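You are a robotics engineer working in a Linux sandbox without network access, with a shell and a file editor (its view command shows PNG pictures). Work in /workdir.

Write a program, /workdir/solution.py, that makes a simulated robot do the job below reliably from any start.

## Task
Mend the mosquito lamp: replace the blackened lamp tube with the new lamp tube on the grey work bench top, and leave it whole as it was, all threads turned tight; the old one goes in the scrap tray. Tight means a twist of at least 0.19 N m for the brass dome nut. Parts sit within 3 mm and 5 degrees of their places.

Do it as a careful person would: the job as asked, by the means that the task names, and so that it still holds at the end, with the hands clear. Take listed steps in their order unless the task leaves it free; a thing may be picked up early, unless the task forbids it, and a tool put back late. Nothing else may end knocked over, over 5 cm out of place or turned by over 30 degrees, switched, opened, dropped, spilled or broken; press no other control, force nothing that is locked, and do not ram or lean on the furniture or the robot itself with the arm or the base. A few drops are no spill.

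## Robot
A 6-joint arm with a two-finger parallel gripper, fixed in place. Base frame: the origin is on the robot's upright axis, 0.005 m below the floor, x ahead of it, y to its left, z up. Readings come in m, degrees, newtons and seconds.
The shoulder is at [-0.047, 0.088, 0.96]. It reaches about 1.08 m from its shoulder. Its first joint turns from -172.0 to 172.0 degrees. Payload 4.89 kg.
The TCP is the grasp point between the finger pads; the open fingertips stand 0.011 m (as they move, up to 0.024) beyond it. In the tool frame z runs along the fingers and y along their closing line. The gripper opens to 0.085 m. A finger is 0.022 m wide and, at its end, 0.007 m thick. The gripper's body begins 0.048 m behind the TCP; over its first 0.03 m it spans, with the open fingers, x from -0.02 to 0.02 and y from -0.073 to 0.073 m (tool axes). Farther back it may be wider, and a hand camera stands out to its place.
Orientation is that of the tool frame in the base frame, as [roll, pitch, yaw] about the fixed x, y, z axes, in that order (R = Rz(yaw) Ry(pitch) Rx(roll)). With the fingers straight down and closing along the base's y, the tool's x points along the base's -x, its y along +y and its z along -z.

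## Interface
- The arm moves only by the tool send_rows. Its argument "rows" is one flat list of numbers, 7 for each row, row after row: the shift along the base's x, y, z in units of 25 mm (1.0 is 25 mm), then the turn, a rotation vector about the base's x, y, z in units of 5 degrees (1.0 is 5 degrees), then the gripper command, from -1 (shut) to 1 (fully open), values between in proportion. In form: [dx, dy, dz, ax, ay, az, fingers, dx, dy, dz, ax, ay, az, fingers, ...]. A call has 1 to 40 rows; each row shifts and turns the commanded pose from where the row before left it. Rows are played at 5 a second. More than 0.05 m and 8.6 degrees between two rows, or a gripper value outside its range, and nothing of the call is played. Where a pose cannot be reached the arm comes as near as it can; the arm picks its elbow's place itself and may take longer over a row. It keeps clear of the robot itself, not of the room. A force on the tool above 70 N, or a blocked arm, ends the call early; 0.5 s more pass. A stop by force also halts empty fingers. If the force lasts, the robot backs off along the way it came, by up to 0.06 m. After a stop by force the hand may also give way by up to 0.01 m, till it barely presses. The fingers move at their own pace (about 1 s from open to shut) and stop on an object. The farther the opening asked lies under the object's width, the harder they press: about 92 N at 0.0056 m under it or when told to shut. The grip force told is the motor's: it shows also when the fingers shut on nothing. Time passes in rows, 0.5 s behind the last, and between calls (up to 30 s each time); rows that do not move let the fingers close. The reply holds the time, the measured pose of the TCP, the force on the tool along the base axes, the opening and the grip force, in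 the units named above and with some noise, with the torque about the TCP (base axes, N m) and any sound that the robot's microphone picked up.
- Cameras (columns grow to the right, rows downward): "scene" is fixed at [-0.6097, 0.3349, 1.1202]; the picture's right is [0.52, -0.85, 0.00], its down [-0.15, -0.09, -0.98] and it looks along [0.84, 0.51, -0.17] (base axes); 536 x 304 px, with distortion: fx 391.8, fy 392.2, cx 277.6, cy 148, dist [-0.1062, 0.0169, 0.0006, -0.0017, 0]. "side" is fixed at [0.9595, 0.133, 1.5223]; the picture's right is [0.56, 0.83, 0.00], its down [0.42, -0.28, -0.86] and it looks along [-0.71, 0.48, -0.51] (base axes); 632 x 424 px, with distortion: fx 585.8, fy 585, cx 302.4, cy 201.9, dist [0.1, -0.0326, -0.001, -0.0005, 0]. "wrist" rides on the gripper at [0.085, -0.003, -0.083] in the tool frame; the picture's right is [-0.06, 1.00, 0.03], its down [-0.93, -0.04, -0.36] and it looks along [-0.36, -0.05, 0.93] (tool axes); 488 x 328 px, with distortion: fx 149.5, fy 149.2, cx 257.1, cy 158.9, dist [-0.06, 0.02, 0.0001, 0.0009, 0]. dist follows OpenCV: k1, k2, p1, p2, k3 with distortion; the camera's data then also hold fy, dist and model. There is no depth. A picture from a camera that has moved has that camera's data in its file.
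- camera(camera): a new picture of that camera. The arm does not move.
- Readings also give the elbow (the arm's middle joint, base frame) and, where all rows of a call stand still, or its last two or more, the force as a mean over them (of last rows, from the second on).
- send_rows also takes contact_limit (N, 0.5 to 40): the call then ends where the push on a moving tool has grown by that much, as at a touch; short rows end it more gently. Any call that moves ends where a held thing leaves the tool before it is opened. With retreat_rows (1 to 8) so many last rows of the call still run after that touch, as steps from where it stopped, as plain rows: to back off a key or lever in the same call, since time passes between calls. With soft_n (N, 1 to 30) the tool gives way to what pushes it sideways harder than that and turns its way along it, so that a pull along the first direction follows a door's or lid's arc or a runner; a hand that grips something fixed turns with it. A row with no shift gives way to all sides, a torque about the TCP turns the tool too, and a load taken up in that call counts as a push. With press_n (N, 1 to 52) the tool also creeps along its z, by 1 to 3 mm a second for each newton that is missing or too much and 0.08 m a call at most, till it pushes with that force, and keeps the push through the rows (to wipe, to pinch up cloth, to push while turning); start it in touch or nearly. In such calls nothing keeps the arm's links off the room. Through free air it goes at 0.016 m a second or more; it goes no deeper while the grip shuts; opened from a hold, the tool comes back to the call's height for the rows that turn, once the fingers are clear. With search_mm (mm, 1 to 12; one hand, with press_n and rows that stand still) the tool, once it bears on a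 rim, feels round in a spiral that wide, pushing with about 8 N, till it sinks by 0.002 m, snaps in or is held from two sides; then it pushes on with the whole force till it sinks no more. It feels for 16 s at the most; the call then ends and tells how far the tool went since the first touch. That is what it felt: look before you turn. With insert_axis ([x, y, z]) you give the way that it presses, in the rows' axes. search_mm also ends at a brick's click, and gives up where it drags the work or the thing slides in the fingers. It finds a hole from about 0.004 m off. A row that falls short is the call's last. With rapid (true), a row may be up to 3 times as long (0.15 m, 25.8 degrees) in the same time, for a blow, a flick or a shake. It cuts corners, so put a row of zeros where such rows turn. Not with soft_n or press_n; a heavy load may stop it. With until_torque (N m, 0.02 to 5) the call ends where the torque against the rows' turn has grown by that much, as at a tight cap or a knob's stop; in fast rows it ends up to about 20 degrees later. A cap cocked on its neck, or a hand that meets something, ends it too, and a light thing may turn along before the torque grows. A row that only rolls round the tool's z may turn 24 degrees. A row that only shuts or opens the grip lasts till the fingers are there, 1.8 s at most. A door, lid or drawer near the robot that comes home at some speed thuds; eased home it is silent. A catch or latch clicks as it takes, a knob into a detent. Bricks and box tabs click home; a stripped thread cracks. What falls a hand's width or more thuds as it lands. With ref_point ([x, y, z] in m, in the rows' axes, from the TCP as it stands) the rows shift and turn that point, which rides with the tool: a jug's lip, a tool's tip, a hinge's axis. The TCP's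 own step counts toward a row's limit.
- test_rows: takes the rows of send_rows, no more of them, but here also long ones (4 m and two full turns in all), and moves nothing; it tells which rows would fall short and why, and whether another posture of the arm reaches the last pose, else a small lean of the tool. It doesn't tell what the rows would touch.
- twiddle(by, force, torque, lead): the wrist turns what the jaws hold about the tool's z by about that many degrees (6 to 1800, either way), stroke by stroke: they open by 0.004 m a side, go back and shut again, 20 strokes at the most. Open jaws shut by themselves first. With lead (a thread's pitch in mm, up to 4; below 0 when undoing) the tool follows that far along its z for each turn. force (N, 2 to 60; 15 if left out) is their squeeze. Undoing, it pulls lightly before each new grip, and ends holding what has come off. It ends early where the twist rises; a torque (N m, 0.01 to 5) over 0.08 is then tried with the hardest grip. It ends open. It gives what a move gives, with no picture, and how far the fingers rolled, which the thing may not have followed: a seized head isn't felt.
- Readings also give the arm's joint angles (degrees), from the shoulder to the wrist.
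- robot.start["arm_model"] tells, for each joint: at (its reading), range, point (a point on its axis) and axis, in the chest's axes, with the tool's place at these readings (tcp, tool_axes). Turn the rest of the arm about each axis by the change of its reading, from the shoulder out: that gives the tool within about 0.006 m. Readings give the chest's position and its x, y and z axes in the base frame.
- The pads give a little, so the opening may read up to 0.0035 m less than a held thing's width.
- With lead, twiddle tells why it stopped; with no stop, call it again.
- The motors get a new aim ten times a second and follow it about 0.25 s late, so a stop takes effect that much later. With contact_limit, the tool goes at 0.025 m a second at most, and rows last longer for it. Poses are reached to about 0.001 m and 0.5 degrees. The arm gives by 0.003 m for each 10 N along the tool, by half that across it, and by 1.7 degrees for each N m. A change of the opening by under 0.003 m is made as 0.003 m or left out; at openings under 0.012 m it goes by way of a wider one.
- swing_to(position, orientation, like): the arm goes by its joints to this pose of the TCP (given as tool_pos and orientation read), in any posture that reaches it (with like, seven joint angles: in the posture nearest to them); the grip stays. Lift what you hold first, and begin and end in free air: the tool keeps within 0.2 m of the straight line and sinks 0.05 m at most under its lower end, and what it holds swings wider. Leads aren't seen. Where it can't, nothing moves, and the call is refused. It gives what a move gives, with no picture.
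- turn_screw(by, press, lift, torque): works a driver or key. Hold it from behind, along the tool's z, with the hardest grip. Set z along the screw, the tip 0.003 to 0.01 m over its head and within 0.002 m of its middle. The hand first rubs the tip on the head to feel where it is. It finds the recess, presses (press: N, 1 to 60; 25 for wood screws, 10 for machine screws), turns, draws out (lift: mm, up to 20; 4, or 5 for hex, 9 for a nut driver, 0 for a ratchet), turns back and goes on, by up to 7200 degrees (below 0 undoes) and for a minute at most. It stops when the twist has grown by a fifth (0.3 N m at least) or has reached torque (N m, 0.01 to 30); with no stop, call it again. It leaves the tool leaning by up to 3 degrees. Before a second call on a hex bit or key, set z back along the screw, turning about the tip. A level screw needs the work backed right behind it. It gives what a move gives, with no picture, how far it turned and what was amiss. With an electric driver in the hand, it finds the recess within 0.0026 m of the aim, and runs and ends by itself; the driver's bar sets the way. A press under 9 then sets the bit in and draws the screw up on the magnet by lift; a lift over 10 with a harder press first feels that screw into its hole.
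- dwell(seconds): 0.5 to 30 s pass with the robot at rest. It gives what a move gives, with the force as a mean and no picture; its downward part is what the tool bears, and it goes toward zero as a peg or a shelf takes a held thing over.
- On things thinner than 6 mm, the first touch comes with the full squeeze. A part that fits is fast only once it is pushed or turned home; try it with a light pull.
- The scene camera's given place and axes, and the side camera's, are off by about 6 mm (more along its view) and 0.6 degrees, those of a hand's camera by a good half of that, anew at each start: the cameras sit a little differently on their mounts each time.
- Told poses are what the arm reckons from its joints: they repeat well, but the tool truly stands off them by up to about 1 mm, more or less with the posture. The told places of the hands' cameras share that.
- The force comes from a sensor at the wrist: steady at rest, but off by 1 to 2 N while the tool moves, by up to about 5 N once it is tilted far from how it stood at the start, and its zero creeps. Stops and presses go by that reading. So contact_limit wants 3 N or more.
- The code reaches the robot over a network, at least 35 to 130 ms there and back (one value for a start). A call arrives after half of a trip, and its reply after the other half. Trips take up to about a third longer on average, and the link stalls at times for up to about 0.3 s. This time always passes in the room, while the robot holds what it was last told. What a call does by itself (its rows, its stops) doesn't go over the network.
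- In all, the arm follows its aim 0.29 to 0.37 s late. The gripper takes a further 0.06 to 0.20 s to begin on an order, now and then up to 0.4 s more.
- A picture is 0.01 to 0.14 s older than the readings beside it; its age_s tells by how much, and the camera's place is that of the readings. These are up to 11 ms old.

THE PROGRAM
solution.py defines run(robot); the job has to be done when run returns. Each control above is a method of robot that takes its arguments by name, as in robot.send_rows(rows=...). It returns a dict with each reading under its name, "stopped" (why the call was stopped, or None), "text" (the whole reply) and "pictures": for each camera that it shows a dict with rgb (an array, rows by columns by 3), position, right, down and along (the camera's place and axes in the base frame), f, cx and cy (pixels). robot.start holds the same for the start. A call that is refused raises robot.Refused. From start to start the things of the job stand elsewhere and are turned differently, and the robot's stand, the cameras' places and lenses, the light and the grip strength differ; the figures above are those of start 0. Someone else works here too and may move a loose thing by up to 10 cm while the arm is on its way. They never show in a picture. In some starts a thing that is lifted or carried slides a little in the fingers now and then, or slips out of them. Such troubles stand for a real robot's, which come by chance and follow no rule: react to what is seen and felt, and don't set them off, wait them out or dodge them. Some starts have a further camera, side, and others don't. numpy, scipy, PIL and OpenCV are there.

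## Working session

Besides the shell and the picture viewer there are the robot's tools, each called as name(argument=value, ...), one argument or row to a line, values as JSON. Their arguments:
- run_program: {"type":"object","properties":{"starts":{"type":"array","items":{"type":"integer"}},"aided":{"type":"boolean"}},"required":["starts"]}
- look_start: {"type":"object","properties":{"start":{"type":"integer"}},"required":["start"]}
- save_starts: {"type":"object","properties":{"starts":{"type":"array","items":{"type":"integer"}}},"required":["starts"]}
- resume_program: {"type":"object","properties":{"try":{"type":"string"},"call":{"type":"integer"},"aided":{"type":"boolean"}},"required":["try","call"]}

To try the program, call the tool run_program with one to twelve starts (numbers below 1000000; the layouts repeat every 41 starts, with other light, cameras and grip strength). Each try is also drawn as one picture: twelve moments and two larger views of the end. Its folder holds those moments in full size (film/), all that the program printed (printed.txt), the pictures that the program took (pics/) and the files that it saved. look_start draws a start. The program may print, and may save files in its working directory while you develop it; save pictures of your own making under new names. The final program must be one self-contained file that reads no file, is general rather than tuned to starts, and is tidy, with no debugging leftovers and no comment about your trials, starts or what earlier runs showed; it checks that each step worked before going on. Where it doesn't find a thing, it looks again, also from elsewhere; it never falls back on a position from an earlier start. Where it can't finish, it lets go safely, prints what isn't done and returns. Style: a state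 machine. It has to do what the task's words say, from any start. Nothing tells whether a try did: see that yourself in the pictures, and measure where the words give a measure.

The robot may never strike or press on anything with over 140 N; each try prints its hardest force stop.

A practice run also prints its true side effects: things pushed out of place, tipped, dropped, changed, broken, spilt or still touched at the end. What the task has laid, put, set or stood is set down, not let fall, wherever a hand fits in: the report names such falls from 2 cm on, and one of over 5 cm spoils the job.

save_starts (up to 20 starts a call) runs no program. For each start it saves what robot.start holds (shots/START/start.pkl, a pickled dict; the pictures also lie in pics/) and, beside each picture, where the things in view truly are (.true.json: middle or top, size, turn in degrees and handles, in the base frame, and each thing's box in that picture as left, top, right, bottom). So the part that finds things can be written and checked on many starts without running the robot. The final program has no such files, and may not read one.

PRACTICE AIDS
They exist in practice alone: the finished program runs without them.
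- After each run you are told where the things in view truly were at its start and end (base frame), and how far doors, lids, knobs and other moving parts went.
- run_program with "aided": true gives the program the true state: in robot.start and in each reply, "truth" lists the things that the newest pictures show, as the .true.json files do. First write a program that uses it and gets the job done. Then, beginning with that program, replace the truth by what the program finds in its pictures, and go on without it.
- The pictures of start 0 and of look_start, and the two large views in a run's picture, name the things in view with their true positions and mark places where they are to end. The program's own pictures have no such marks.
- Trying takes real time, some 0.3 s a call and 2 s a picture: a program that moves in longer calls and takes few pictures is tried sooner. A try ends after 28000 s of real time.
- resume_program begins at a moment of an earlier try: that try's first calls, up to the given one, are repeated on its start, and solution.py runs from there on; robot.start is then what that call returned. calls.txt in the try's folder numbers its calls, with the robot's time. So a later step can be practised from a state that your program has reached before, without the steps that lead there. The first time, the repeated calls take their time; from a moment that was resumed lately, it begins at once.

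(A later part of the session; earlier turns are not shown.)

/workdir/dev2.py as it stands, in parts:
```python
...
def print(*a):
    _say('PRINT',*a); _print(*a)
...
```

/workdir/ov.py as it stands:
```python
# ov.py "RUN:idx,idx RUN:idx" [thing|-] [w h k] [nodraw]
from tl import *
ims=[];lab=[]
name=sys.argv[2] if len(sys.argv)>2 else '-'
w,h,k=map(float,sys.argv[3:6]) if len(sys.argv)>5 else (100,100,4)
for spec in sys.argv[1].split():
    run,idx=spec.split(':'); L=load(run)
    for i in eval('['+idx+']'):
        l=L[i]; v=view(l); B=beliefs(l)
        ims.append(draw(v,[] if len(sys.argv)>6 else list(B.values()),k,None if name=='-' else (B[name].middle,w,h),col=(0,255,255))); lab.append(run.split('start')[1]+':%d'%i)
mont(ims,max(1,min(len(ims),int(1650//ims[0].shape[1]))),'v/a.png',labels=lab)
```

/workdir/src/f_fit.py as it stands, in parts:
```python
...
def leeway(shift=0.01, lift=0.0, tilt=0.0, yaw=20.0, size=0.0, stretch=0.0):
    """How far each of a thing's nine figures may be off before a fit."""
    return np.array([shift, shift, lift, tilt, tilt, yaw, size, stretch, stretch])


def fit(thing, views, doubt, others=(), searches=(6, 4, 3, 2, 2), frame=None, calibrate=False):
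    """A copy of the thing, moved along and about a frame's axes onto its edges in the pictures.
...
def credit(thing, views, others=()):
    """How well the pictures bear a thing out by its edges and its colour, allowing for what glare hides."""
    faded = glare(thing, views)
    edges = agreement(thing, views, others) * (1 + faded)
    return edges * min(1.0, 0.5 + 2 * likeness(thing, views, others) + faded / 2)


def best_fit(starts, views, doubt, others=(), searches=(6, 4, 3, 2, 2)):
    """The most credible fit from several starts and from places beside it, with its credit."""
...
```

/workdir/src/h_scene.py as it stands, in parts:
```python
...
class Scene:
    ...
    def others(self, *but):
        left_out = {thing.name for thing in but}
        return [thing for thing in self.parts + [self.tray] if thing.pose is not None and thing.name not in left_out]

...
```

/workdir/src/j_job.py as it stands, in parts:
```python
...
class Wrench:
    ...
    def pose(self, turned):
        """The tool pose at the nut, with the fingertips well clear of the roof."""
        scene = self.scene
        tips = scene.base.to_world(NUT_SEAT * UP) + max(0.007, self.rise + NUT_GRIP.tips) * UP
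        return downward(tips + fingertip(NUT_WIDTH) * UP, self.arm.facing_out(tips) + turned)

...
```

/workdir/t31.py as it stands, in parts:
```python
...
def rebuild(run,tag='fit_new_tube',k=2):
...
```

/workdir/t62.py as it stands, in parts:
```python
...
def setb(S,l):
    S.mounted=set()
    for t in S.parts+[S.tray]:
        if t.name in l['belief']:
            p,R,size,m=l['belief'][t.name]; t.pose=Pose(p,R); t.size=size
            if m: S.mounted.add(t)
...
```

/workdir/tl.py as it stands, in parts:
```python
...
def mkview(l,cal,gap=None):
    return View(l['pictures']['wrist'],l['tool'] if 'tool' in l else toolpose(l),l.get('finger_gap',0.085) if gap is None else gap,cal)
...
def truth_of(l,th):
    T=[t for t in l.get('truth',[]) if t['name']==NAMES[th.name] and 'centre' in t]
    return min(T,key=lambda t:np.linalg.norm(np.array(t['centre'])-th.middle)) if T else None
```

View /workdir/v/a.png

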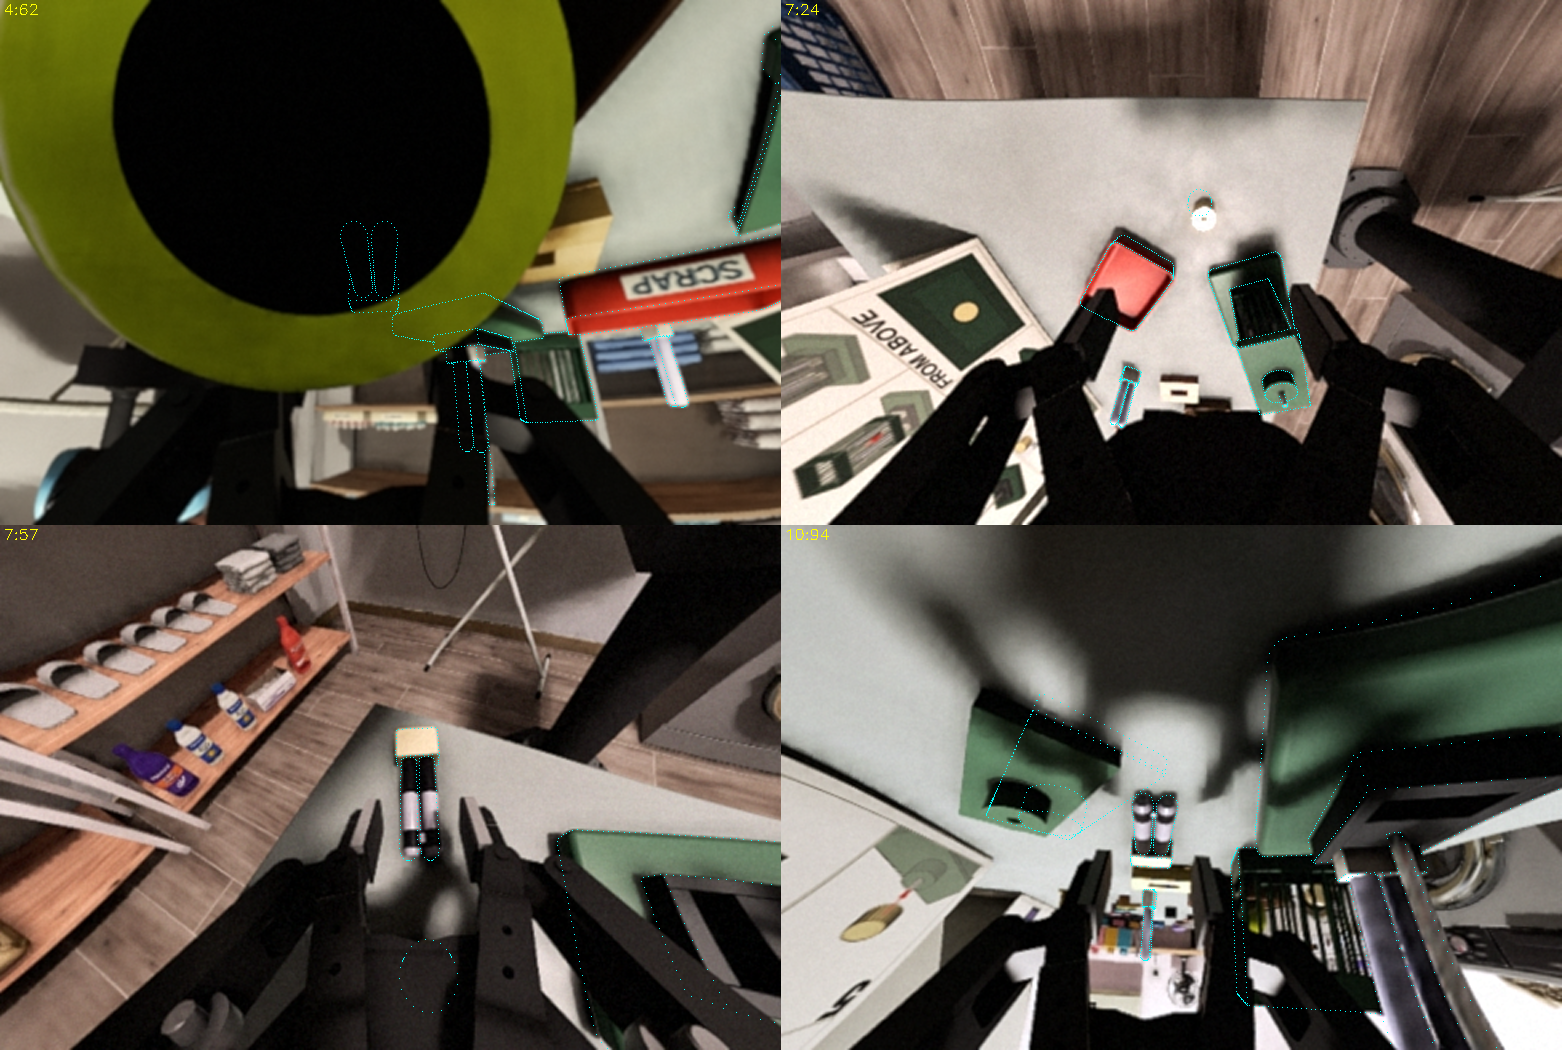

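run_program(
  starts=[2,4,5,7,9,10],
  aided=true,
)

```text
start 2: the program ran to its end; ended at 1124 s after 382 calls; force stops 0; side effects: none; picture: runs/051_start2/film.png
truly, at the start (base frame, m): mosquito lamp base middle [0.129, 0.628, 0.819], turned -8.0 degrees; lamp tube middle [0.188, 0.722, 0.788], turned -169.0 degrees; lamp tube middle [0.107, 0.631, 0.807], turned -8.0 degrees; lamp cage middle [0.129, 0.628, 0.814], turned -8.0 degrees; lamp roof middle [0.129, 0.628, 0.874], turned -8.0 degrees; brass dome nut middle [0.129, 0.628, 0.896], turned -8.0 degrees; blackened lamp tube middle [0.151, 0.625, 0.807], turned -8.0 degrees; scrap tray top [0.28, 0.775, 0.744], turned -21.0 degrees; tennis ball middle [-0.218, 0.695, 0.777], turned -60.0 degrees; brown lost property dish middle [-0.218, 0.695, 0.753], turned -60.0 degrees
truly, at the end (base frame, m): mosquito lamp base middle [0.129, 0.628, 0.819], turned -8.0 degrees; lamp tube middle [0.023, 0.814, 0.754], turned 128.0 degrees; lamp tube middle [0.106, 0.631, 0.807], turned -8.0 degrees; lamp cage middle [0.009, 0.684, 0.777], turned 97.0 degrees; lamp roof middle [0.097, 0.78, 0.752], turned -45.0 degrees; brass dome nut middle [0.28, 0.66, 0.751], turned 178.0 degrees; blackened lamp tube middle [0.28, 0.78, 0.759], turned 78.0 degrees; scrap tray top [0.284, 0.77, 0.744], turned -22.0 degrees; lamp leaflet middle [0.057, 1.031, 0.878], turned -15.0 degrees; scrap tray middle [0.284, 0.77, 0.753], turned -22.0 degrees; tennis ball middle [-0.218, 0.695, 0.777], turned -60.0 degrees; brown lost property dish middle [-0.218, 0.695, 0.753], turned -60.0 degrees; yellow pump head middle [-0.279, 0.794, 0.751], turned -47.0 degrees; pink pump middle [-0.268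, 0.944, 0.8], turned -10.0 degrees; yellow pump middle [-0.318, 0.954, 0.8], turned -10.0 degrees
remove_cage: the cage slipped out
fit_new_tube: the new tube slipped out
fit_new_tube: the hand met something on its way
fit_new_tube: the hand met something on its way
fit_new_tube: the hand met something on its way
fit_new_tube: the new tube is not where it was
fit_new_tube: the new tube is not where it was
Not done: the new tube is not on the lamp; the cage is not on the lamp; the roof is not on the lamp; the dome nut is not on the lamp; the dome nut is not tightened

start 4: the program ran to its end; ended at 1950 s after 624 calls; force stops 0; side effects: mz cage on the floor; picture: runs/051_start4/film.png
truly, at the start (base frame, m): mosquito lamp base middle [0.284, 0.589, 0.815], turned -16.0 degrees; lamp tube middle [0.483, 0.686, 0.783], turned -137.0 degrees; lamp tube middle [0.262, 0.595, 0.802], turned -16.0 degrees; lamp cage middle [0.284, 0.589, 0.809], turned -16.0 degrees; lamp roof middle [0.284, 0.589, 0.871], turned -16.0 degrees; brass dome nut middle [0.284, 0.589, 0.893], turned -131.0 degrees; blackened lamp tube middle [0.306, 0.582, 0.802], turned -16.0 degrees; scrap tray top [0.317, 0.745, 0.738], turned -117.0 degrees; thumb nut middle [-0.122, 0.742, 0.744], turned -72.0 degrees; tennis ball middle [0.061, 0.768, 0.771], turned 22.0 degrees; brown lost property dish middle [0.061, 0.768, 0.747], turned 22.0 degrees
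truly, at the end (base frame, m): mosquito lamp base middle [0.284, 0.589, 0.815], turned -16.0 degrees; lamp tube middle [0.306, 0.583, 0.802], turned 165.0 degrees; lamp tube middle [0.262, 0.595, 0.802], turned -16.0 degrees; lamp cage middle [0.381, 0.603, 0.021], turned 78.0 degrees; lamp roof middle [0.476, 0.589, 0.746], turned -30.0 degrees; brass dome nut middle [0.404, 0.484, 0.745], turned -159.0 degrees; blackened lamp tube middle [0.321, 0.749, 0.746], turned -117.0 degrees; scrap tray top [0.317, 0.745, 0.738], turned -117.0 degrees; scrap tray middle [0.317, 0.745, 0.749], turned -117.0 degrees
remove_cage: the cage slipped out
remove_cage: the cage is not to be found
fit_new_tube: the new tube slipped out
fit_cage: the cage is not to be found
fit_cage: the cage is not to be found
fit_cage: the cage is not to be found
fit_cage: the cage is not to be found
fit_cage: the cage is not to be found
fit_cage: the cage is not to be found
Not done: the cage is not on the lamp; the roof is not on the lamp; the dome nut is not on the lamp; the dome nut is not tightened

start 5: the program ran to its end; ended at 1815 s after 694 calls; force stops 0; side effects: none; picture: runs/051_start5/film.png
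truly, at the start (base frame, m): mosquito lamp base middle [0.415, 0.675, 0.819], turned -19.0 degrees; lamp tube middle [0.323, 0.791, 0.787], turned -130.0 degrees; lamp tube middle [0.394, 0.682, 0.806], turned -19.0 degrees; lamp cage middle [0.415, 0.675, 0.813], turned -19.0 degrees; lamp roof middle [0.415, 0.675, 0.874], turned -19.0 degrees; brass dome nut middle [0.415, 0.675, 0.896], turned -19.0 degrees; blackened lamp tube middle [0.436, 0.667, 0.806], turned -19.0 degrees; scrap tray top [0.581, 0.564, 0.743], turned -51.0 degrees; scrap tray middle [0.581, 0.564, 0.754], turned -51.0 degrees
truly, at the end (base frame, m): mosquito lamp base middle [0.415, 0.675, 0.819], turned -19.0 degrees; lamp tube middle [0.436, 0.667, 0.806], turned 162.0 degrees; lamp tube middle [0.394, 0.682, 0.806], turned -19.0 degrees; lamp cage middle [0.415, 0.675, 0.813], turned -19.0 degrees; lamp roof middle [0.415, 0.675, 0.874], turned -19.0 degrees; brass dome nut middle [0.415, 0.675, 0.896], turned 55.0 degrees; blackened lamp tube middle [0.585, 0.559, 0.75], turned 129.0 degrees; scrap tray top [0.581, 0.564, 0.743], turned -51.0 degrees; lamp leaflet middle [0.542, 0.896, 0.867], turned -51.0 degrees; scrap tray middle [0.581, 0.564, 0.754], turned -51.0 degrees; tennis ball middle [0.166, 0.769, 0.776], turned -14.0 degrees; brown lost property dish middle [0.166, 0.769, 0.751], turned -14.0 degrees; yellow pump head middle [0.178, 0.863, 0.749], turned -60.0 degrees; pink pump middle [0.184, 0.966, 0.798], turned -37.0 degrees
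remove_cage: the cage slipped out
fit_new_tube: the new tube slipped out
fit_cage: the hand met something on its way
fit_cage: the cage is out of reach
fit_cage: the hand met something on its way
fit_cage: the hand met something on its way
The lamp is mended; its nut took a twist of 0.34 N m.

start 7: the program ran to its end; ended at 2035 s after 639 calls; force stops 0; side effects: none; picture: runs/051_start7/film.png
truly, at the start (base frame, m): mosquito lamp base middle [0.205, 0.613, 0.826], turned 12.0 degrees; lamp tube middle [0.058, 0.835, 0.794], turned -34.0 degrees; lamp tube middle [0.183, 0.608, 0.814], turned 12.0 degrees; lamp cage middle [0.205, 0.613, 0.821], turned 12.0 degrees; lamp roof middle [0.205, 0.613, 0.882], turned 12.0 degrees; brass dome nut middle [0.205, 0.613, 0.904], turned 148.0 degrees; blackened lamp tube middle [0.227, 0.617, 0.814], turned 12.0 degrees; scrap tray top [0.257, 0.788, 0.75], turned 139.0 degrees; tennis ball middle [-0.08, 0.705, 0.783], turned -7.0 degrees; brown lost property dish middle [-0.08, 0.705, 0.758], turned -7.0 degrees; thumb nut middle [-0.276, 0.697, 0.757], turned -20.0 degrees; pink pump middle [-0.164, 0.9, 0.81], turned -8.0 degrees; teal pump head middle [-0.262, 0.786, 0.757], turned -27.0 degrees; thumb nut middle [-0.324, 0.726, 0.757], turned 16.0 degrees; yellow pump middle [-0.218, 0.908, 0.81], turned -8.0 degrees; yellow pump head middle [-0.206, 0.835, 0.757], turned 44.0 degrees
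truly, at the end (base frame, m): mosquito lamp base middle [0.204, 0.613, 0.826], turned 12.0 degrees; lamp tube middle [0.227, 0.617, 0.814], turned 12.0 degrees; lamp tube middle [0.182, 0.608, 0.814], turned 12.0 degrees; lamp cage middle [-0.093, 0.179, 0.101], turned 76.0 degrees; lamp roof middle [0.14, 0.749, 0.758], turned -45.0 degrees; brass dome nut middle [0.341, 0.684, 0.757], turned -14.0 degrees; blackened lamp tube middle [0.254, 0.793, 0.758], turned -40.0 degrees; scrap tray top [0.257, 0.788, 0.75], turned 139.0 degrees; scrap tray middle [0.257, 0.788, 0.761], turned 139.0 degrees
remove_cage: the cage slipped out
remove_cage: the cage is not to be found
fit_new_tube: the new tube slipped out
fit_cage: the cage is not to be found
fit_cage: the cage is not to be found
fit_cage: the cage is not to be found
fit_cage: the cage is not to be found
fit_cage: the cage is not to be found
fit_cage: the cage is not to be found
Not done: the cage is not on the lamp; the roof is not on the lamp; the dome nut is not on the lamp; the dome nut is not tightened

start 9: the program ran to its end; ended at 1601 s after 511 calls; force stops 0; side effects: none; picture: runs/051_start9/film.png
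truly, at the start (base frame, m): mosquito lamp base middle [0.107, 0.641, 0.813], turned -16.0 degrees; lamp tube middle [-0.061, 0.845, 0.783], turned -162.0 degrees; lamp tube middle [0.087, 0.647, 0.802], turned -16.0 degrees; lamp cage middle [0.107, 0.641, 0.808], turned -16.0 degrees; lamp roof middle [0.107, 0.641, 0.866], turned -16.0 degrees; brass dome nut middle [0.107, 0.641, 0.887], turned -16.0 degrees; blackened lamp tube middle [0.128, 0.635, 0.802], turned -16.0 degrees; scrap tray top [0.103, 0.775, 0.741], turned -9.0 degrees
truly, at the end (base frame, m): mosquito lamp base middle [0.107, 0.641, 0.813], turned -16.0 degrees; lamp tube middle [0.128, 0.635, 0.802], turned 164.0 degrees; lamp tube middle [0.087, 0.647, 0.802], turned -16.0 degrees; lamp cage middle [0.032, 0.69, 0.776], turned 149.0 degrees; lamp roof middle [0.268, 0.728, 0.748], turned -14.0 degrees; brass dome nut middle [0.267, 0.641, 0.747], turned -111.0 degrees; blackened lamp tube middle [0.107, 0.777, 0.755], turned -98.0 degrees; scrap tray top [0.104, 0.78, 0.741], turned -11.0 degrees; tennis ball middle [-0.21, 0.62, 0.773], turned -16.0 degrees; brown lost property dish middle [-0.21, 0.62, 0.749], turned -16.0 degrees; yellow pump head middle [-0.204, 0.754, 0.747], turned -15.0 degrees; scrap tray middle [0.104, 0.78, 0.75], turned -11.0 degrees; thumb nut middle [-0.312, 0.687, 0.748], turned 6.0 degrees; pink pump middle [-0.265, 0.856, 0.798], turned -2.0 degrees; yellow pump middle [-0.318, 0.858, 0.798], turned -2.0 degrees; teal pump head middle [-0.324, 0.786, 0.747], turned 19.0 degrees
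remove_cage: the cage slipped out
fit_new_tube: the new tube slipped out
fit_new_tube: the new tube slipped out
fit_cage: the hand met something on its way
fit_cage: the hand met something on its way
fit_cage: the hand met something on its way
fit_cage: the hand met something on its way
fit_cage: the hand met something on its way
fit_cage: the hand met something on its way
Not done: the cage is not on the lamp; the roof is not on the lamp; the dome nut is not on the lamp; the dome nut is not tightened

start 10: the program ran to its end; ended at 1194 s after 399 calls; force stops 0; side effects: ball was pushed out of place; picture: runs/051_start10/film.png
truly, at the start (base frame, m): mosquito lamp base middle [0.03, 0.697, 0.809], turned 22.0 degrees; lamp tube middle [-0.302, 0.758, 0.779], turned 106.0 degrees; lamp tube middle [0.01, 0.689, 0.797], turned 22.0 degrees; lamp cage middle [0.03, 0.697, 0.804], turned 22.0 degrees; lamp roof middle [0.03, 0.697, 0.861], turned 22.0 degrees; brass dome nut middle [0.03, 0.697, 0.882], turned -101.0 degrees; blackened lamp tube middle [0.05, 0.705, 0.797], turned 22.0 degrees; scrap tray top [0.176, 0.823, 0.737], turned -5.0 degrees; tennis ball middle [-0.216, 0.663, 0.77], turned -4.0 degrees; brown lost property dish middle [-0.216, 0.663, 0.746], turned -4.0 degrees; scrap tray middle [0.176, 0.823, 0.747], turned -5.0 degrees
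truly, at the end (base frame, m): mosquito lamp base middle [0.033, 0.695, 0.809], turned 22.0 degrees; lamp tube middle [-0.044, 0.761, 0.74], turned 163.0 degrees; lamp tube middle [0.013, 0.687, 0.797], turned 22.0 degrees; lamp cage middle [-0.149, 0.692, 0.787], turned 63.0 degrees; lamp roof middle [-0.034, 0.827, 0.745], turned -28.0 degrees; brass dome nut middle [0.182, 0.697, 0.743], turned -94.0 degrees; blackened lamp tube middle [0.182, 0.821, 0.744], turned 174.0 degrees; scrap tray top [0.172, 0.824, 0.737], turned -5.0 degrees; tennis ball middle [-0.232, 0.672, 0.77], turned 8.0 degrees; scrap tray middle [0.172, 0.824, 0.747], turned -5.0 degrees; brown lost property dish middle [-0.217, 0.663, 0.746], turned -4.0 degrees; lamp leaflet middle [0.024, 1.057, 0.874], turned 6.0 degrees; yellow pump head middle [-0.358, 0.786, 0.743], turned 28.0 degrees; pink pump middle [-0.378, 0.875, 0.79], turned 2.0 degrees; yellow pump middle [-0.426, 0.873, 0.79], turned 2.0 degrees; teal pump head middle [-0.419, 0.79, 0.743], turned 22.0 degrees
remove_cage: the cage slipped out
fit_new_tube: the new tube slipped out
fit_new_tube: the hand met something on its way
fit_new_tube: the hand met something on its way
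fit_new_tube: the hand met something on its way
fit_new_tube: the hand met something on its way
fit_new_tube: the hand met something on its way
Not done: the new tube is not on the lamp; the cage is not on the lamp; the roof is not on the lamp; the dome nut is not on the lamp; the dome nut is not tightened
```

```bash
cd /workdir && for s in 2 9; do grep "scrap tray\|cover" runs/051_start$s/dev.txt | cut -c1-170; sed -n '/STATE scrap_old/,/STATE fit_new/p' runs/051_start$s/dev.txt | cut -c1-170 | grep -v "scrap tray"; done
```

```text
  99.9 #37   recognise scrap tray pic 16 2 0.83/0.83@0 0.56/0.68@21 0.50/0.67@21 0.32/0.46@23 ERR[0.3 -0.2 0.7] yaw 0.1 tilt 0.0/0
 414.3 #185 STATE recover
 546.3 #220   recognise scrap tray pic 41 2 0.84/0.87@0 0.56/0.77@19 0.50/0.72@20 0.32/0.45@24 ERR[0.0 -0.4 0.7] yaw 0.1 tilt 0.0/0
 546.3 #220   cover 0.00
 578.8 #234   confirm scrap tray pic 43 0.73 0.73/0.99@0 0.53/0.97@18 d [-0.1 0.0] -0.3 ERR[-0.1 -0.4 0.7] yaw -0.1 tilt 0.0/0
 612.3 #244   recognise scrap tray pic 45 2 0.84/0.85@0 0.55/0.79@18 0.51/0.66@21 0.36/0.35@30 ERR[-0.3 -1.7 0.7] yaw 0.2 tilt 0.0/0
 612.3 #244   cover 0.15
 661.2 #264 STATE recover
 791.7 #293 STATE recover
 875.7 #315 STATE recover
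 957.3 #337 STATE recover
1036.0 #357 STATE recover
 538.0 #216 STATE scrap_old_tube
 546.3 #220   cover 0.00
 546.3 #220   take blackened tube mark -37 pitch 0
 555.2 #223   confirm lamp base pic 42 0.77 0.77/0.26@0 0.44/0.20@29 d [-0.3 0.2] -0.6 ERR[-1.0 0.1 -0.5] yaw 0.3 tilt 0.0/0
 569.2 #230   close blackened tube gap-w 0.1 17.5 [-0.91 -0.18 -0.27] j6 77
 578.8 #234   study blackened tube pic 43 0.67 0.68 0.64 0.44 0.40 0.39 0.33 0.34 ERR[-0.9 0.4 0.3] yaw 0.1 tilt 25.0/25 
 590.3 #237       stop stopped in row 14: the force on the tool changed by as much as was ask [-0.5, 0.0, 0.7] z 0.0948 
 593.8 #237     touch True bottom 7.8
 593.8 #238       stop stopped in row 25: the held thing left the tool; the commanded pose is [-1.0, -0.1, -1.0] z 0.0345 
 604.5 #240 STATE scrap_old_tube
 612.3 #244   cover 0.15
 612.3 #244 STATE fit_new_tube
  95.9 #37   recognise scrap tray pic 16 2 0.85/0.78@0 0.54/0.66@20 0.54/0.69@19 0.53/0.35@23 ERR[1.8 -2.1 -0.4] yaw 0.3 tilt 0.0/0
 384.7 #172 STATE recover
 563.2 #219   recognise scrap tray pic 47 2 0.85/0.80@0 0.58/0.71@19 0.57/0.39@17 0.56/0.80@17 ERR[1.9 -2.4 -0.4] yaw -0.3 tilt 0.0/0
 563.2 #219   cover 0.00
 596.5 #230   confirm scrap tray pic 49 0.71 0.71/0.55@0 0.55/0.64@18 d [-0.2 -0.6] 0.1 ERR[1.7 -3.0 -0.4] yaw -0.2 tilt 0.0/0
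 629.0 #240   recognise scrap tray pic 51 2 0.85/0.78@0 0.60/0.35@17 0.59/0.68@20 0.58/0.83@15 ERR[1.5 -2.5 -0.4] yaw -0.4 tilt 0.0/0
 629.0 #240   cover 0.11
 677.6 #257 STATE recover
 871.9 #305 STATE recover
1183.1 #396 STATE recover
1264.1 #418 STATE recover
1348.2 #440 STATE recover
1427.3 #462 STATE recover
1511.4 #484 STATE recover
 555.5 #215 STATE scrap_old_tube
 563.2 #219   cover 0.00
 563.2 #219   take blackened tube mark -28 pitch 0
 572.7 #222   confirm lamp base pic 48 0.74 0.74/0.31@0 0.50/0.49@28 d [0.2 -0.2] 0.2 ERR[1.0 -0.6 -1.0] yaw -0.4 tilt 0.0/0
 582.9 #226   close blackened tube gap-w -0.1 20.7 [ 0.28  0.39 -0.23] j6 88
 596.5 #230   study blackened tube pic 49 0.81 0.82 0.73 0.43 0.41 0.40 0.30 0.32 ERR[0.8 -0.1 -0.7] yaw -8.3 tilt 25.3/25 SLID [0.0 0.0 0.0] [0.0 0.0 -6.7] -> ERR[0.8 -0
 608.0 #233       stop stopped in row 14: the force on the tool changed by as much as was ask [0.3, 0.2, 0.6] z 0.0938 
 611.5 #233     touch True bottom 8.5
 611.5 #234       stop stopped in row 21: the held thing left the tool; the commanded pose is [0.7, 0.5, 0.3] z 0.0500 
 621.1 #236 STATE scrap_old_tube
 629.0 #240   cover 0.11
 629.0 #240 STATE fit_new_tube
```

```bash
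cd /workdir && grep -l "left the tool" runs/0[345]*/dev.txt | tr '\n' ' '; echo; for d in runs/04[3578]* runs/0[23]*_start[29]; do echo -n "${d#runs/}:$(grep -m1 'close blackened' $d/dev.txt | awk '{print $8}') "; done 2>/dev/null; python ov.py "051_start2:44,45 051_start9:50,51" "scrap tray" 110 110 3.5 nodraw
```

```text
runs/031_start29/dev.txt runs/039_start231/dev.txt runs/040_start145/dev.txt runs/040_start213/dev.txt runs/040_start232/dev.txt runs/042_start190/dev.txt runs/042_start252/dev.txt runs/043_start292/dev.txt runs/043_start297/dev.txt runs/047_start301/dev.txt runs/047_start308/dev.txt runs/047_start316/dev.txt runs/048_start331/dev.txt runs/048_start334/dev.txt runs/051_start2/dev.txt runs/051_start9/dev.txt 
043_start173:23.6 043_start287:17.6 043_start288:18.4 043_start289:18.0 043_start290:23.8 043_start291:23.8 043_start292:17.7 043_start293:19.1 043_start294:23.1 043_start295:21.9 043_start296:17.9 043_start297:20.4 045_start166:18.1 045_start173:20.3 045_start297:21.1 045_start298:19.7 045_start299:26.3 045_start300:17.9 045_start301:34.3 045_start302:18.7 045_start303:24.0 045_start304:26.3 045_start305:23.0 045_start306:25.3 047_start301:34.2 047_start307:19.1 047_start308:30.1 047_start309:26.2 047_start310:19.2 047_start311:17.8 047_start312:30.0 047_start313:24.2 047_start314:32.4 047_start315:25.3 047_start316:16.0 047_start317:21.3 048_start328:28.2 048_start329:18.8 048_start330:30.8 048_start331:19.4 048_start332:17.4 048_start333:21.9 048_start334:36.5 048_start335:22.3 048_start336:30.3 048_start337:21.8 048_start338:21.3 048_start339:20.9 0[23]*_start[29]: 
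```

View /workdir/v/a.png

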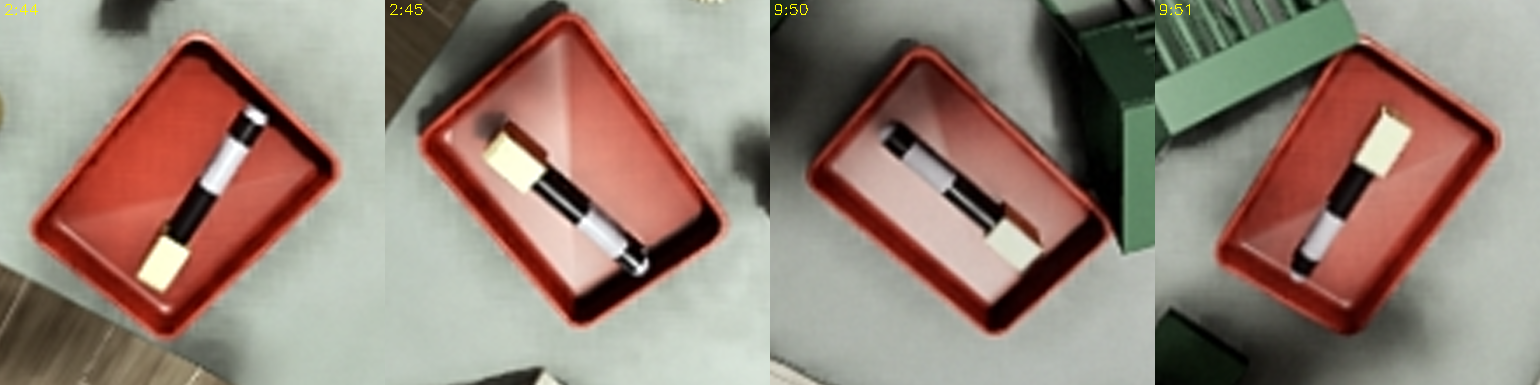

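```bash
cd /workdir && cat > r.sh <<'E'
#!/bin/sh
sed -n '/FALL/,$p' runs/$1/dev.txt | grep "FALL\|PRINT\|stop \|touch\|$2" | grep -v "STATE" | sed 's/stopped in row/r/; s/the force on the tool chan[a-z ]*//; s/ [0-9.]*\/[0-9.]*@[1-9][0-9]*//g' | cut -c8-150 | sed -n "${3:-1,40}p"
E
chmod +x r.sh; ./r.sh 051_start2 "new tube" 8,30; echo; ./r.sh 051_start10 "new tube" 6,24; echo; ./r.sh 051_start9 "new tube\|cage" 1,50
```

```text
#251   confirm new tube pic 48 0.76 0.76/0.85@0 d [0.1 0.2] -0.2 ERR[-1.1 0.5 -0.7] yaw 0.5 tilt 0.0/0
#258   close new tube gap-w 0.1 16.7 [-0.74  0.21 -0.27] j6 58
#264 FALL new tube
#264 PRINT fit_new_tube: the new tube slipped out
#277   recognise new tube pic 53 5 0.67/0.72@0 ERR[-0.4 0.0 -7.3] yaw 1.1 tilt 92.0/83
#291   recognise new tube pic 60 5 0.66/0.66@0 ERR[-0.8 -0.3 -7.3] yaw 0.1 tilt 92.0/83
#291   take new tube mark -90 pitch -37
#293       stop r 31: [-1.1, -0.3, -1.4] z 0.0721 
#293 PRINT fit_new_tube: the hand met something on its way
#310   recognise new tube pic 67 5 0.66/0.54@0 ERR[-0.5 -0.5 -7.3] yaw 0.7 tilt 92.0/83
#310   take new tube mark -77 pitch -2
#313   confirm new tube pic 68 0.71 0.71/0.64@0 d [0.6 -0.4] -0.6 ERR[-0.2 -1.2 -7.3] yaw 0.1 tilt 92.0/83
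#315       stop r 19: [-1.1, -0.3, 0.5] z 0.0327 
#315 PRINT fit_new_tube: the hand met something on its way
#332   recognise new tube pic 75 5 0.67/0.61@0 ERR[-0.4 -0.4 -7.3] yaw 0.2 tilt 92.0/83
#332   take new tube mark -82 pitch 2
#335   confirm new tube pic 76 0.75 0.75/0.62@0 d [-0.1 0.3] -0.1 ERR[-0.6 -0.2 -7.3] yaw 0.1 tilt 92.0/83
#337       stop r 18: [-1.6, -0.5, 0.9] z 0.0328 
#337 PRINT fit_new_tube: the hand met something on its way
#354   recognise new tube pic 83 5 0.66/0.51@0 ERR[-0.2 -1.0 -7.3] yaw 0.9 tilt 92.0/83
#354   take new tube mark -128 pitch -37
#357   confirm new tube pic 84 0.00 0.00/0.00@0 FAILED ERR[-0.2 -1.0 -7.3] yaw 0.9 tilt 92.0/83
#357 PRINT fit_new_tube: the new tube is not where it was

#251   take new tube mark -0 pitch 0
#254   confirm new tube pic 60 0.72 0.72/0.86@0 d [0.0 -0.1] 1.0 ERR[-0.8 0.8 -0.1] yaw -0.1 tilt 0.0/0
#261   close new tube gap-w -0.1 19.0 [-0.06 -1.31  0.09] j6 1
#267 FALL new tube
#267 PRINT fit_new_tube: the new tube slipped out
#280   recognise new tube pic 65 5 0.58/0.69@0 ERR[20.7 -6.5 0.1] yaw -0.6 tilt 92.0/92
#290   recognise new tube pic 70 5 0.67/0.44@0 ERR[0.2 0.2 0.1] yaw -0.0 tilt 92.0/92
#304   recognise new tube pic 77 5 0.67/0.56@0 ERR[0.1 0.2 0.1] yaw -0.1 tilt 92.0/92
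#304   take new tube mark -107 pitch -37
#306       stop r 25: [0.2, 0.1, 0.8] z 0.0987 
#306 PRINT fit_new_tube: the hand met something on its way
#323   recognise new tube pic 84 5 0.65/0.53@0 ERR[0.2 0.0 0.1] yaw -0.5 tilt 92.0/92
#323   take new tube mark -73 pitch -2
#326   confirm new tube pic 85 0.70 0.70/0.76@0 d [0.7 -0.2] 0.7 ERR[1.1 0.3 0.1] yaw 0.2 tilt 92.0/92
#328       stop r 11: [0.2, -1.5, 0.4] z 0.0420 
#328 PRINT fit_new_tube: the hand met something on its way
#345   recognise new tube pic 92 5 0.65/0.47@0 ERR[-0.1 0.3 0.1] yaw -0.4 tilt 92.0/92
#345   take new tube mark -75 pitch 2
#348   confirm new tube pic 93 0.73 0.73/0.66@0 d [0.9 -0.2] 0.5 ERR[0.9 0.5 0.1] yaw 0.1 tilt 92.0/92

#172 FALL cage
#172 PRINT remove_cage: the cage slipped out
#185   recognise cage pic 30 5 0.50/0.98@0 NONE
#197   recognise cage pic 36 6 0.51/0.99@0 ERR[-2.4 -1.8 -5.3] yaw -87.8 tilt 90.0/87
#207   recognise cage pic 41 5 0.53/0.99@0 0.53/0.99@0 ERR[-2.8 -0.9 -5.3] yaw 29.4 tilt 90.0/87
#233       stop r 14: [0.3, 0.2, 0.6] z 0.0938 
#233     touch True bottom 8.5
#234       stop r 21: the held thing left the tool; the commanded pose is [0.7, 0.5, 0.3] z 0.0500 
#244   recognise new tube pic 53 2 0.70/0.67@0 ERR[0.7 -0.8 -1.2] yaw 1.0 tilt 0.0/0
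#244   take new tube mark -12 pitch 0
#247   confirm new tube pic 54 0.75 0.75/0.89@0 d [0.1 0.1] -0.1 ERR[0.8 -0.7 -1.2] yaw 0.8 tilt 0.0/0
#251   close new tube gap-w -0.1 21.1 [0.3  0.43 0.24] j6 70
#257       stop  [0.0, 0.9, -0.1] z 0.1728 ['heard: thud']
#257 FALL new tube
#257 PRINT fit_new_tube: the new tube slipped out
#270   recognise new tube pic 59 5 0.77/0.89@0 ERR[1.3 -1.2 -1.6] yaw 0.3 tilt 92.0/92
#280   recognise new tube pic 64 5 0.70/0.50@0 ERR[1.2 -1.2 -1.6] yaw -0.1 tilt 92.0/92
#294   recognise new tube pic 71 5 0.69/0.49@0 ERR[1.1 -1.2 -1.6] yaw 0.1 tilt 92.0/92
#294   take new tube mark -15 pitch -37
#297   confirm new tube pic 72 0.72 0.73/0.55@0 d [0.3 -0.3] 0.4 ERR[1.6 -1.3 -1.6] yaw 0.5 tilt 92.0/92
#303   close new tube gap-w -0.1 16.0 [-0.28 -0.07  1.02] j6 -80
#305       stop r 9: the held thing left the tool; the commanded pose is  [0.0, 0.4, 0.3] z 0.0617 
#305 PRINT fit_new_tube: the new tube slipped out
#318   recognise new tube pic 77 5 0.73/0.64@0 ERR[1.1 -1.6 -1.6] yaw -1.0 tilt 92.0/92
#332   recognise new tube pic 84 5 0.70/0.50@0 ERR[0.9 -1.7 -1.6] yaw -1.1 tilt 92.0/92
#332   take new tube mark -15 pitch -37
#335   confirm new tube pic 85 0.70 0.72/0.56@0 d [0.5 -0.4] 0.6 ERR[1.7 -1.7 -1.6] yaw -0.5 tilt 92.0/92
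#342   close new tube gap-w -0.1 20.9 [-0.04  0.06  0.47] j6 -87
#346   study new tube pic 86 0.70 0.76 0.74 0.60 0.52 0.53 0.52 0.48 ERR[0.7 0.3 0.2] yaw 0.2 tilt 6.7/7 
#348       stop r 20: [0.2, 1.0, -0.2] z 0.0938 
#348     touch True bottom 1.5
#351   confirm new tube pic 87 0.67 0.69/0.95@0 d [0.9 -1.6] -0.4 ERR[1.2 -1.2 -1.2] yaw 1.8 tilt 0.0/0
#355   recognise new tube pic 89 2 0.65/0.72@0 ERR[0.6 -0.9 -1.2] yaw 0.9 tilt 0.0/0
#355   take new tube mark -4 pitch 0
#358   confirm new tube pic 90 0.71 0.72/0.84@0 d [-0.2 0.1] -0.6 ERR[0.3 -0.8 -1.2] yaw 0.3 tilt 0.0/0
#362   close new tube gap-w -0.1 20.7 [0.46 0.39 0.17] j6 -79
#366   study new tube pic 91 0.74 0.81 0.80 0.69 0.48 0.47 0.48 0.49 ERR[0.7 0.2 -0.3] yaw 6.6 tilt 0.0/0 SLID [-0.0 0.0 0.0] [0.0 -0.0 7.2] ->
#369   study new tube pic 92 0.71 0.71 0.74 0.51 0.46 0.48 0.48 0.40 ERR[0.5 -0.7 -1.0] yaw -0.7 tilt 0.0/0 
#375       stop r 19: [0.7, 0.3, -0.2] z 0.1133 
#375     touch True bottom 19.2 seat [-0.1 -0.3 -0.1]
#377   study new tube pic 93 0.62 0.66 0.67 0.49 0.51 0.50 0.52 0.51 ERR[0.4 -0.1 -1.0] yaw -0.4 tilt 0.0/0 
#381   confirm new tube pic 94 0.72 0.72/0.73@0 d [0.1 0.3] 0.0 ERR[0.5 -0.3 -1.0] yaw -0.8 tilt 0.0/0
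#391   recognise cage pic 99 5 0.54/0.99@0 ERR[-3.0 -0.8 -5.3] yaw 29.2 tilt 90.0/87
#391   take cage mark -28 pitch -35
#394   confirm cage pic 100 0.41 0.41/0.68@0 d [0.3 0.5] -0.0 ERR[-2.7 -0.3 -5.3] yaw 29.1 tilt 90.0/87
#396       stop r 29: [-0.2, -0.2, 0.7] z 0.0662 
#396 PRINT fit_cage: the hand met something on its way
#413   recognise cage pic 107 5 0.46/0.89@0 0.46/0.89@0 ERR[0.4 -4.3 -2.3] yaw 29.8 tilt 90.0/86
#413   take cage mark -51 pitch -35
#416   confirm cage pic 108 0.38 0.42/0.80@0 d [-0.5 0.3] 0.0 ERR[-0.2 -4.0 -2.3] yaw 29.9 tilt 90.0/86
```

```bash
cd /workdir && cat > t64.py <<'E'
from t62 import *
for spec in sys.argv[1:]:
    run,i,k,name=spec.split(':'); i=int(i); k=int(k)
    L,S,H,_=rebuild(run,'remove_nut',0); setb(S,L[i+1]); th=[t for t in S.parts if name in t.name][0]
    V=[mkview(x,S.calibration) for x in L[i-k+1:i+1]]; tr=truth_of(L[i],th); c=np.array(tr['centre']); O=S.others(th)
    out=[]
    for f in (th,fit(th,V,leeway(lift=0.01,tilt=10),O),best_fit([th],V,leeway(lift=0.01,tilt=10),O)[1]):
        out.append('%.2f err %.1f tilt %.0f/%s'%(credit(f,V,O),1e3*np.linalg.norm(f.middle-c),f.pose.tilt,tr['tilt']))
    print(run,name,' | '.join(out))
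E
python t64.py 051_start2:53:5:new 051_start9:41:5:cage 051_start9:64:5:new 051_start10:70:5:new 050_start10:41:5:nut 050_start5:29:5:nut 050_start4:52:5:black; grep "recognise cage" runs/051_start{2,10}/dev.txt | cut -c1-200; ./r.sh 051_start5 "cage" 1,60 | grep -v "tube"
```

```text
051_start2 new 0.74 err 7.3 tilt 92/83 | 0.82 err 2.7 tilt 84/83 | 0.82 err 2.7 tilt 84/83
051_start9 cage 0.53 err 6.1 tilt 90/87 | 0.57 err 6.2 tilt 84/87 | 0.57 err 6.2 tilt 84/87
051_start9 new 0.71 err 2.4 tilt 92/92 | 0.71 err 3.5 tilt 93/92 | 0.71 err 3.5 tilt 93/92
051_start10 new 0.80 err 0.3 tilt 92/92 | 0.82 err 0.5 tilt 94/92 | 0.82 err 0.5 tilt 94/92
050_start10 nut 0.64 err 0.9 tilt 87/86 | 0.65 err 2.4 tilt 83/86 | 0.67 err 1.2 tilt 79/86
050_start5 nut 0.72 err 1.7 tilt 87/86 | 0.78 err 2.9 tilt 84/86 | 0.78 err 2.9 tilt 84/86
050_start4 black 0.57 err 1.4 tilt 92/92 | 0.59 err 3.4 tilt 96/92 | 0.59 err 3.4 tilt 96/92
runs/051_start2/dev.txt: 440.3 #198   recognise cage pic 30 5 0.59/0.95@0 0.52/0.98@18 0.48/0.75@25 0.44/0.89@14 ERR[-2.6 2.8 -11.4] yaw 1.9 tilt 90.0/79
runs/051_start2/dev.txt: 491.3 #208   recognise cage pic 35 5 0.58/0.93@0 0.55/0.96@18 0.51/0.73@25 0.50/0.96@28 ERR[-2.9 1.4 -11.4] yaw 0.7 tilt 90.0/79
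runs/051_start10/dev.txt: 382.5 #179   recognise cage pic 30 5 0.48/0.97@0 0.45/0.81@28 0.44/0.92@7 0.42/0.92@9 NONE
runs/051_start10/dev.txt: 429.5 #191   recognise cage pic 36 6 0.45/0.96@0 0.44/0.83@18 0.43/0.83@19 0.42/0.82@21 NONE
runs/051_start10/dev.txt: 478.0 #203   recognise cage pic 42 6 0.40/0.84@0 0.40/0.97@21 0.40/0.91@30 0.39/0.89@21 NONE
runs/051_start10/dev.txt: 478.0 #203   recognise cage pic 42 5 0.48/0.97@0 0.45/0.81@28 0.44/0.92@7 0.42/0.92@9 ERR[-2.1 -13.4 -2.1] yaw 63.6 tilt 0.0/74
runs/051_start10/dev.txt: 529.2 #213   recognise cage pic 47 5 0.45/0.97@0 0.45/0.93@19 0.43/0.95@19 0.41/0.91@18 ERR[-2.8 -12.2 -2.1] yaw 64.1 tilt 0.0/74
#184 FALL cage
#184 PRINT remove_cage: the cage slipped out
#197   recognise cage pic 30 5 0.57/0.97@0 ERR[-2.2 2.5 -11.8] yaw -0.1 tilt 90.0/77
#207   recognise cage pic 35 5 0.53/0.95@0 ERR[-2.2 3.4 -11.8] yaw 1.2 tilt 90.0/77
#233       stop r 13: [0.7, -1.5, 0.5] z 0.0952 
#233     touch True bottom 7.8
#312       stop r 22: [0.5, 0.6, 0.3] z 0.0274 
#312     touch True bottom 8.7
#333       stop r 22: [3.3, 0.6, 1.1] z 0.0953 
#333     touch True bottom 0.2
#361       stop r 20: [0.0, -0.8, 0.4] z 0.1160 
#361     touch True bottom 19.6 seat [-0.1 0.4 -0.5]
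#377   recognise cage pic 85 5 0.53/0.95@0 ERR[-2.1 3.4 -11.8] yaw 1.3 tilt 90.0/77
#377   take cage mark -19 pitch -35
#380   confirm cage pic 86 0.42 0.43/0.96@0 d [-0.4 1.7] 1.1 ERR[-2.7 4.1 -11.8] yaw 2.4 tilt 90.0/77
#382       stop r 15: [1.8, 0.0, 1.3] z 0.0672 
#382 PRINT fit_cage: the hand met something on its way
#399   recognise cage pic 93 5 0.55/0.95@0 ERR[-3.2 3.6 -11.8] yaw 0.9 tilt 90.0/77
#399   take cage mark -30 pitch -35
#402   confirm cage pic 94 0.46 0.53/0.72@0 d [-1.6 -0.1] 0.0 ERR[4.2 0.5 -10.8] yaw -0.1 tilt 90.0/78
#409   close cage gap-w -2.6 34.4 [-0.2  -1.37 -0.82] j6 -136
#414   study cage pic 95 0.18 0.22 0.26 0.24 0.28 0.28 0.28 0.24 ERR[-17.0 20.3 222.9] yaw -44.0 tilt 0.1/90 
#417       stop r 23: [1.7, 0.9, -0.6] z 0.0758 
#417     touch True bottom -40.3
#420   confirm cage pic 96 0.31 0.34/0.85@0 d [0.4 -0.6] -0.7 ERR[-10.8 23.0 28.7] yaw -45.7 tilt 0.0/90
#424   recognise cage pic 98 2 0.63/0.96@0 ERR[0.6 0.3 0.2] yaw 0.0 tilt 90.0/90
#424 PRINT fit_cage: the cage is out of reach
#435   recognise cage pic 102 2 0.69/0.97@0 ERR[0.8 1.1 0.2] yaw -0.5 tilt 90.0/90
#435   take cage mark -5 pitch -0
#438   confirm cage pic 103 0.73 0.73/0.96@0 d [-0.8 -0.2] -0.0 ERR[0.1 0.9 0.2] yaw -0.6 tilt 90.0/90
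#440       stop r 13: [0.5, -0.6, 0.3] z 0.0775 
#440 PRINT fit_cage: the hand met something on its way
#451   recognise cage pic 107 2 0.70/0.97@0 ERR[1.1 1.5 0.2] yaw -0.5 tilt 90.0/90
#451   take cage mark -7 pitch -0
#454   confirm cage pic 108 0.71 0.71/0.97@0 d [0.3 -0.4] -0.1 ERR[1.4 1.2 0.2] yaw -0.6 tilt 90.0/90
#456       stop r 13: [0.8, -1.1, 1.4] z 0.0777 
#456 PRINT fit_cage: the hand met something on its way
#467   recognise cage pic 112 2 0.68/0.97@0 ERR[1.0 1.7 0.2] yaw -0.5 tilt 90.0/90
#467   take cage mark -49 pitch 55
#470   confirm cage pic 113 0.81 0.81/0.99@0 d [0.4 -0.5] 0.1 ERR[1.4 1.2 0.2] yaw -0.4 tilt 90.0/90
#477   close cage gap-w 0.1 42.4 [ 2.16 -0.1  -0.29] j6 -77
#482   study cage pic 114 0.83 0.87 0.85 0.57 0.56 0.53 0.52 0.52 ERR[0.6 0.6 0.4] yaw -0.0 tilt 0.1/180 
#484       stop r 22: [1.9, -1.7, 0.7] z 0.1191 
#484     touch True bottom 0.2
#487   confirm cage pic 115 0.80 0.80/0.89@0 d [-0.2 1.5] 0.0 ERR[1.0 2.1 -0.3] yaw 0.0 tilt 0.0/180
#491   recognise cage pic 117 2 0.72/0.83@0 ERR[0.9 1.1 -0.3] yaw -0.3 tilt 0.0/180
#491   take cage mark -4 pitch 0
#494   confirm cage pic 118 0.73 0.73/0.85@0 d [-0.4 -0.0] 0.0 ERR[0.5 1.1 -0.3] yaw -0.3 tilt 0.0/180
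#498   close cage gap-w -0.4 17.5 [ 0.6  -0.35  0.36] j6 -89
#503   study cage pic 119 0.77 0.83 0.83 0.83 0.57 0.57 0.56 0.47 ERR[0.6 -0.0 -0.0] yaw -0.3 tilt 0.3/180 
#506   study cage pic 120 0.73 0.76 0.76 0.76 0.55 0.54 0.54 0.52 ERR[0.6 1.0 0.6] yaw 0.2 tilt 0.3/180 
#509       stop r 20: [0.5, -0.2, 0.4] z 0.1163 
#509     touch True bottom 19.9 seat [-0.2 0.6 0.3]
#511   study cage pic 121 0.65 0.69 0.69 0.58 0.57 0.57 0.53 0.48 ERR[0.1 0.7 0.4] yaw 0.2 tilt 0.1/180 
#515   confirm cage pic 122 0.69 0.69/0.88@0 d [0.3 0.6] -0.3 ERR[0.0 0.6 0.3] yaw -0.7 tilt 0.0/180
#540       stop r 38: [1.1, -0.8, 0.2] z 0.1581 
#540     touch True bottom 123.4 seat [0.3 0.5 -0.9]
#572       stop r 12: [0.4, -0.7, 0.2] z 0.1794 
```

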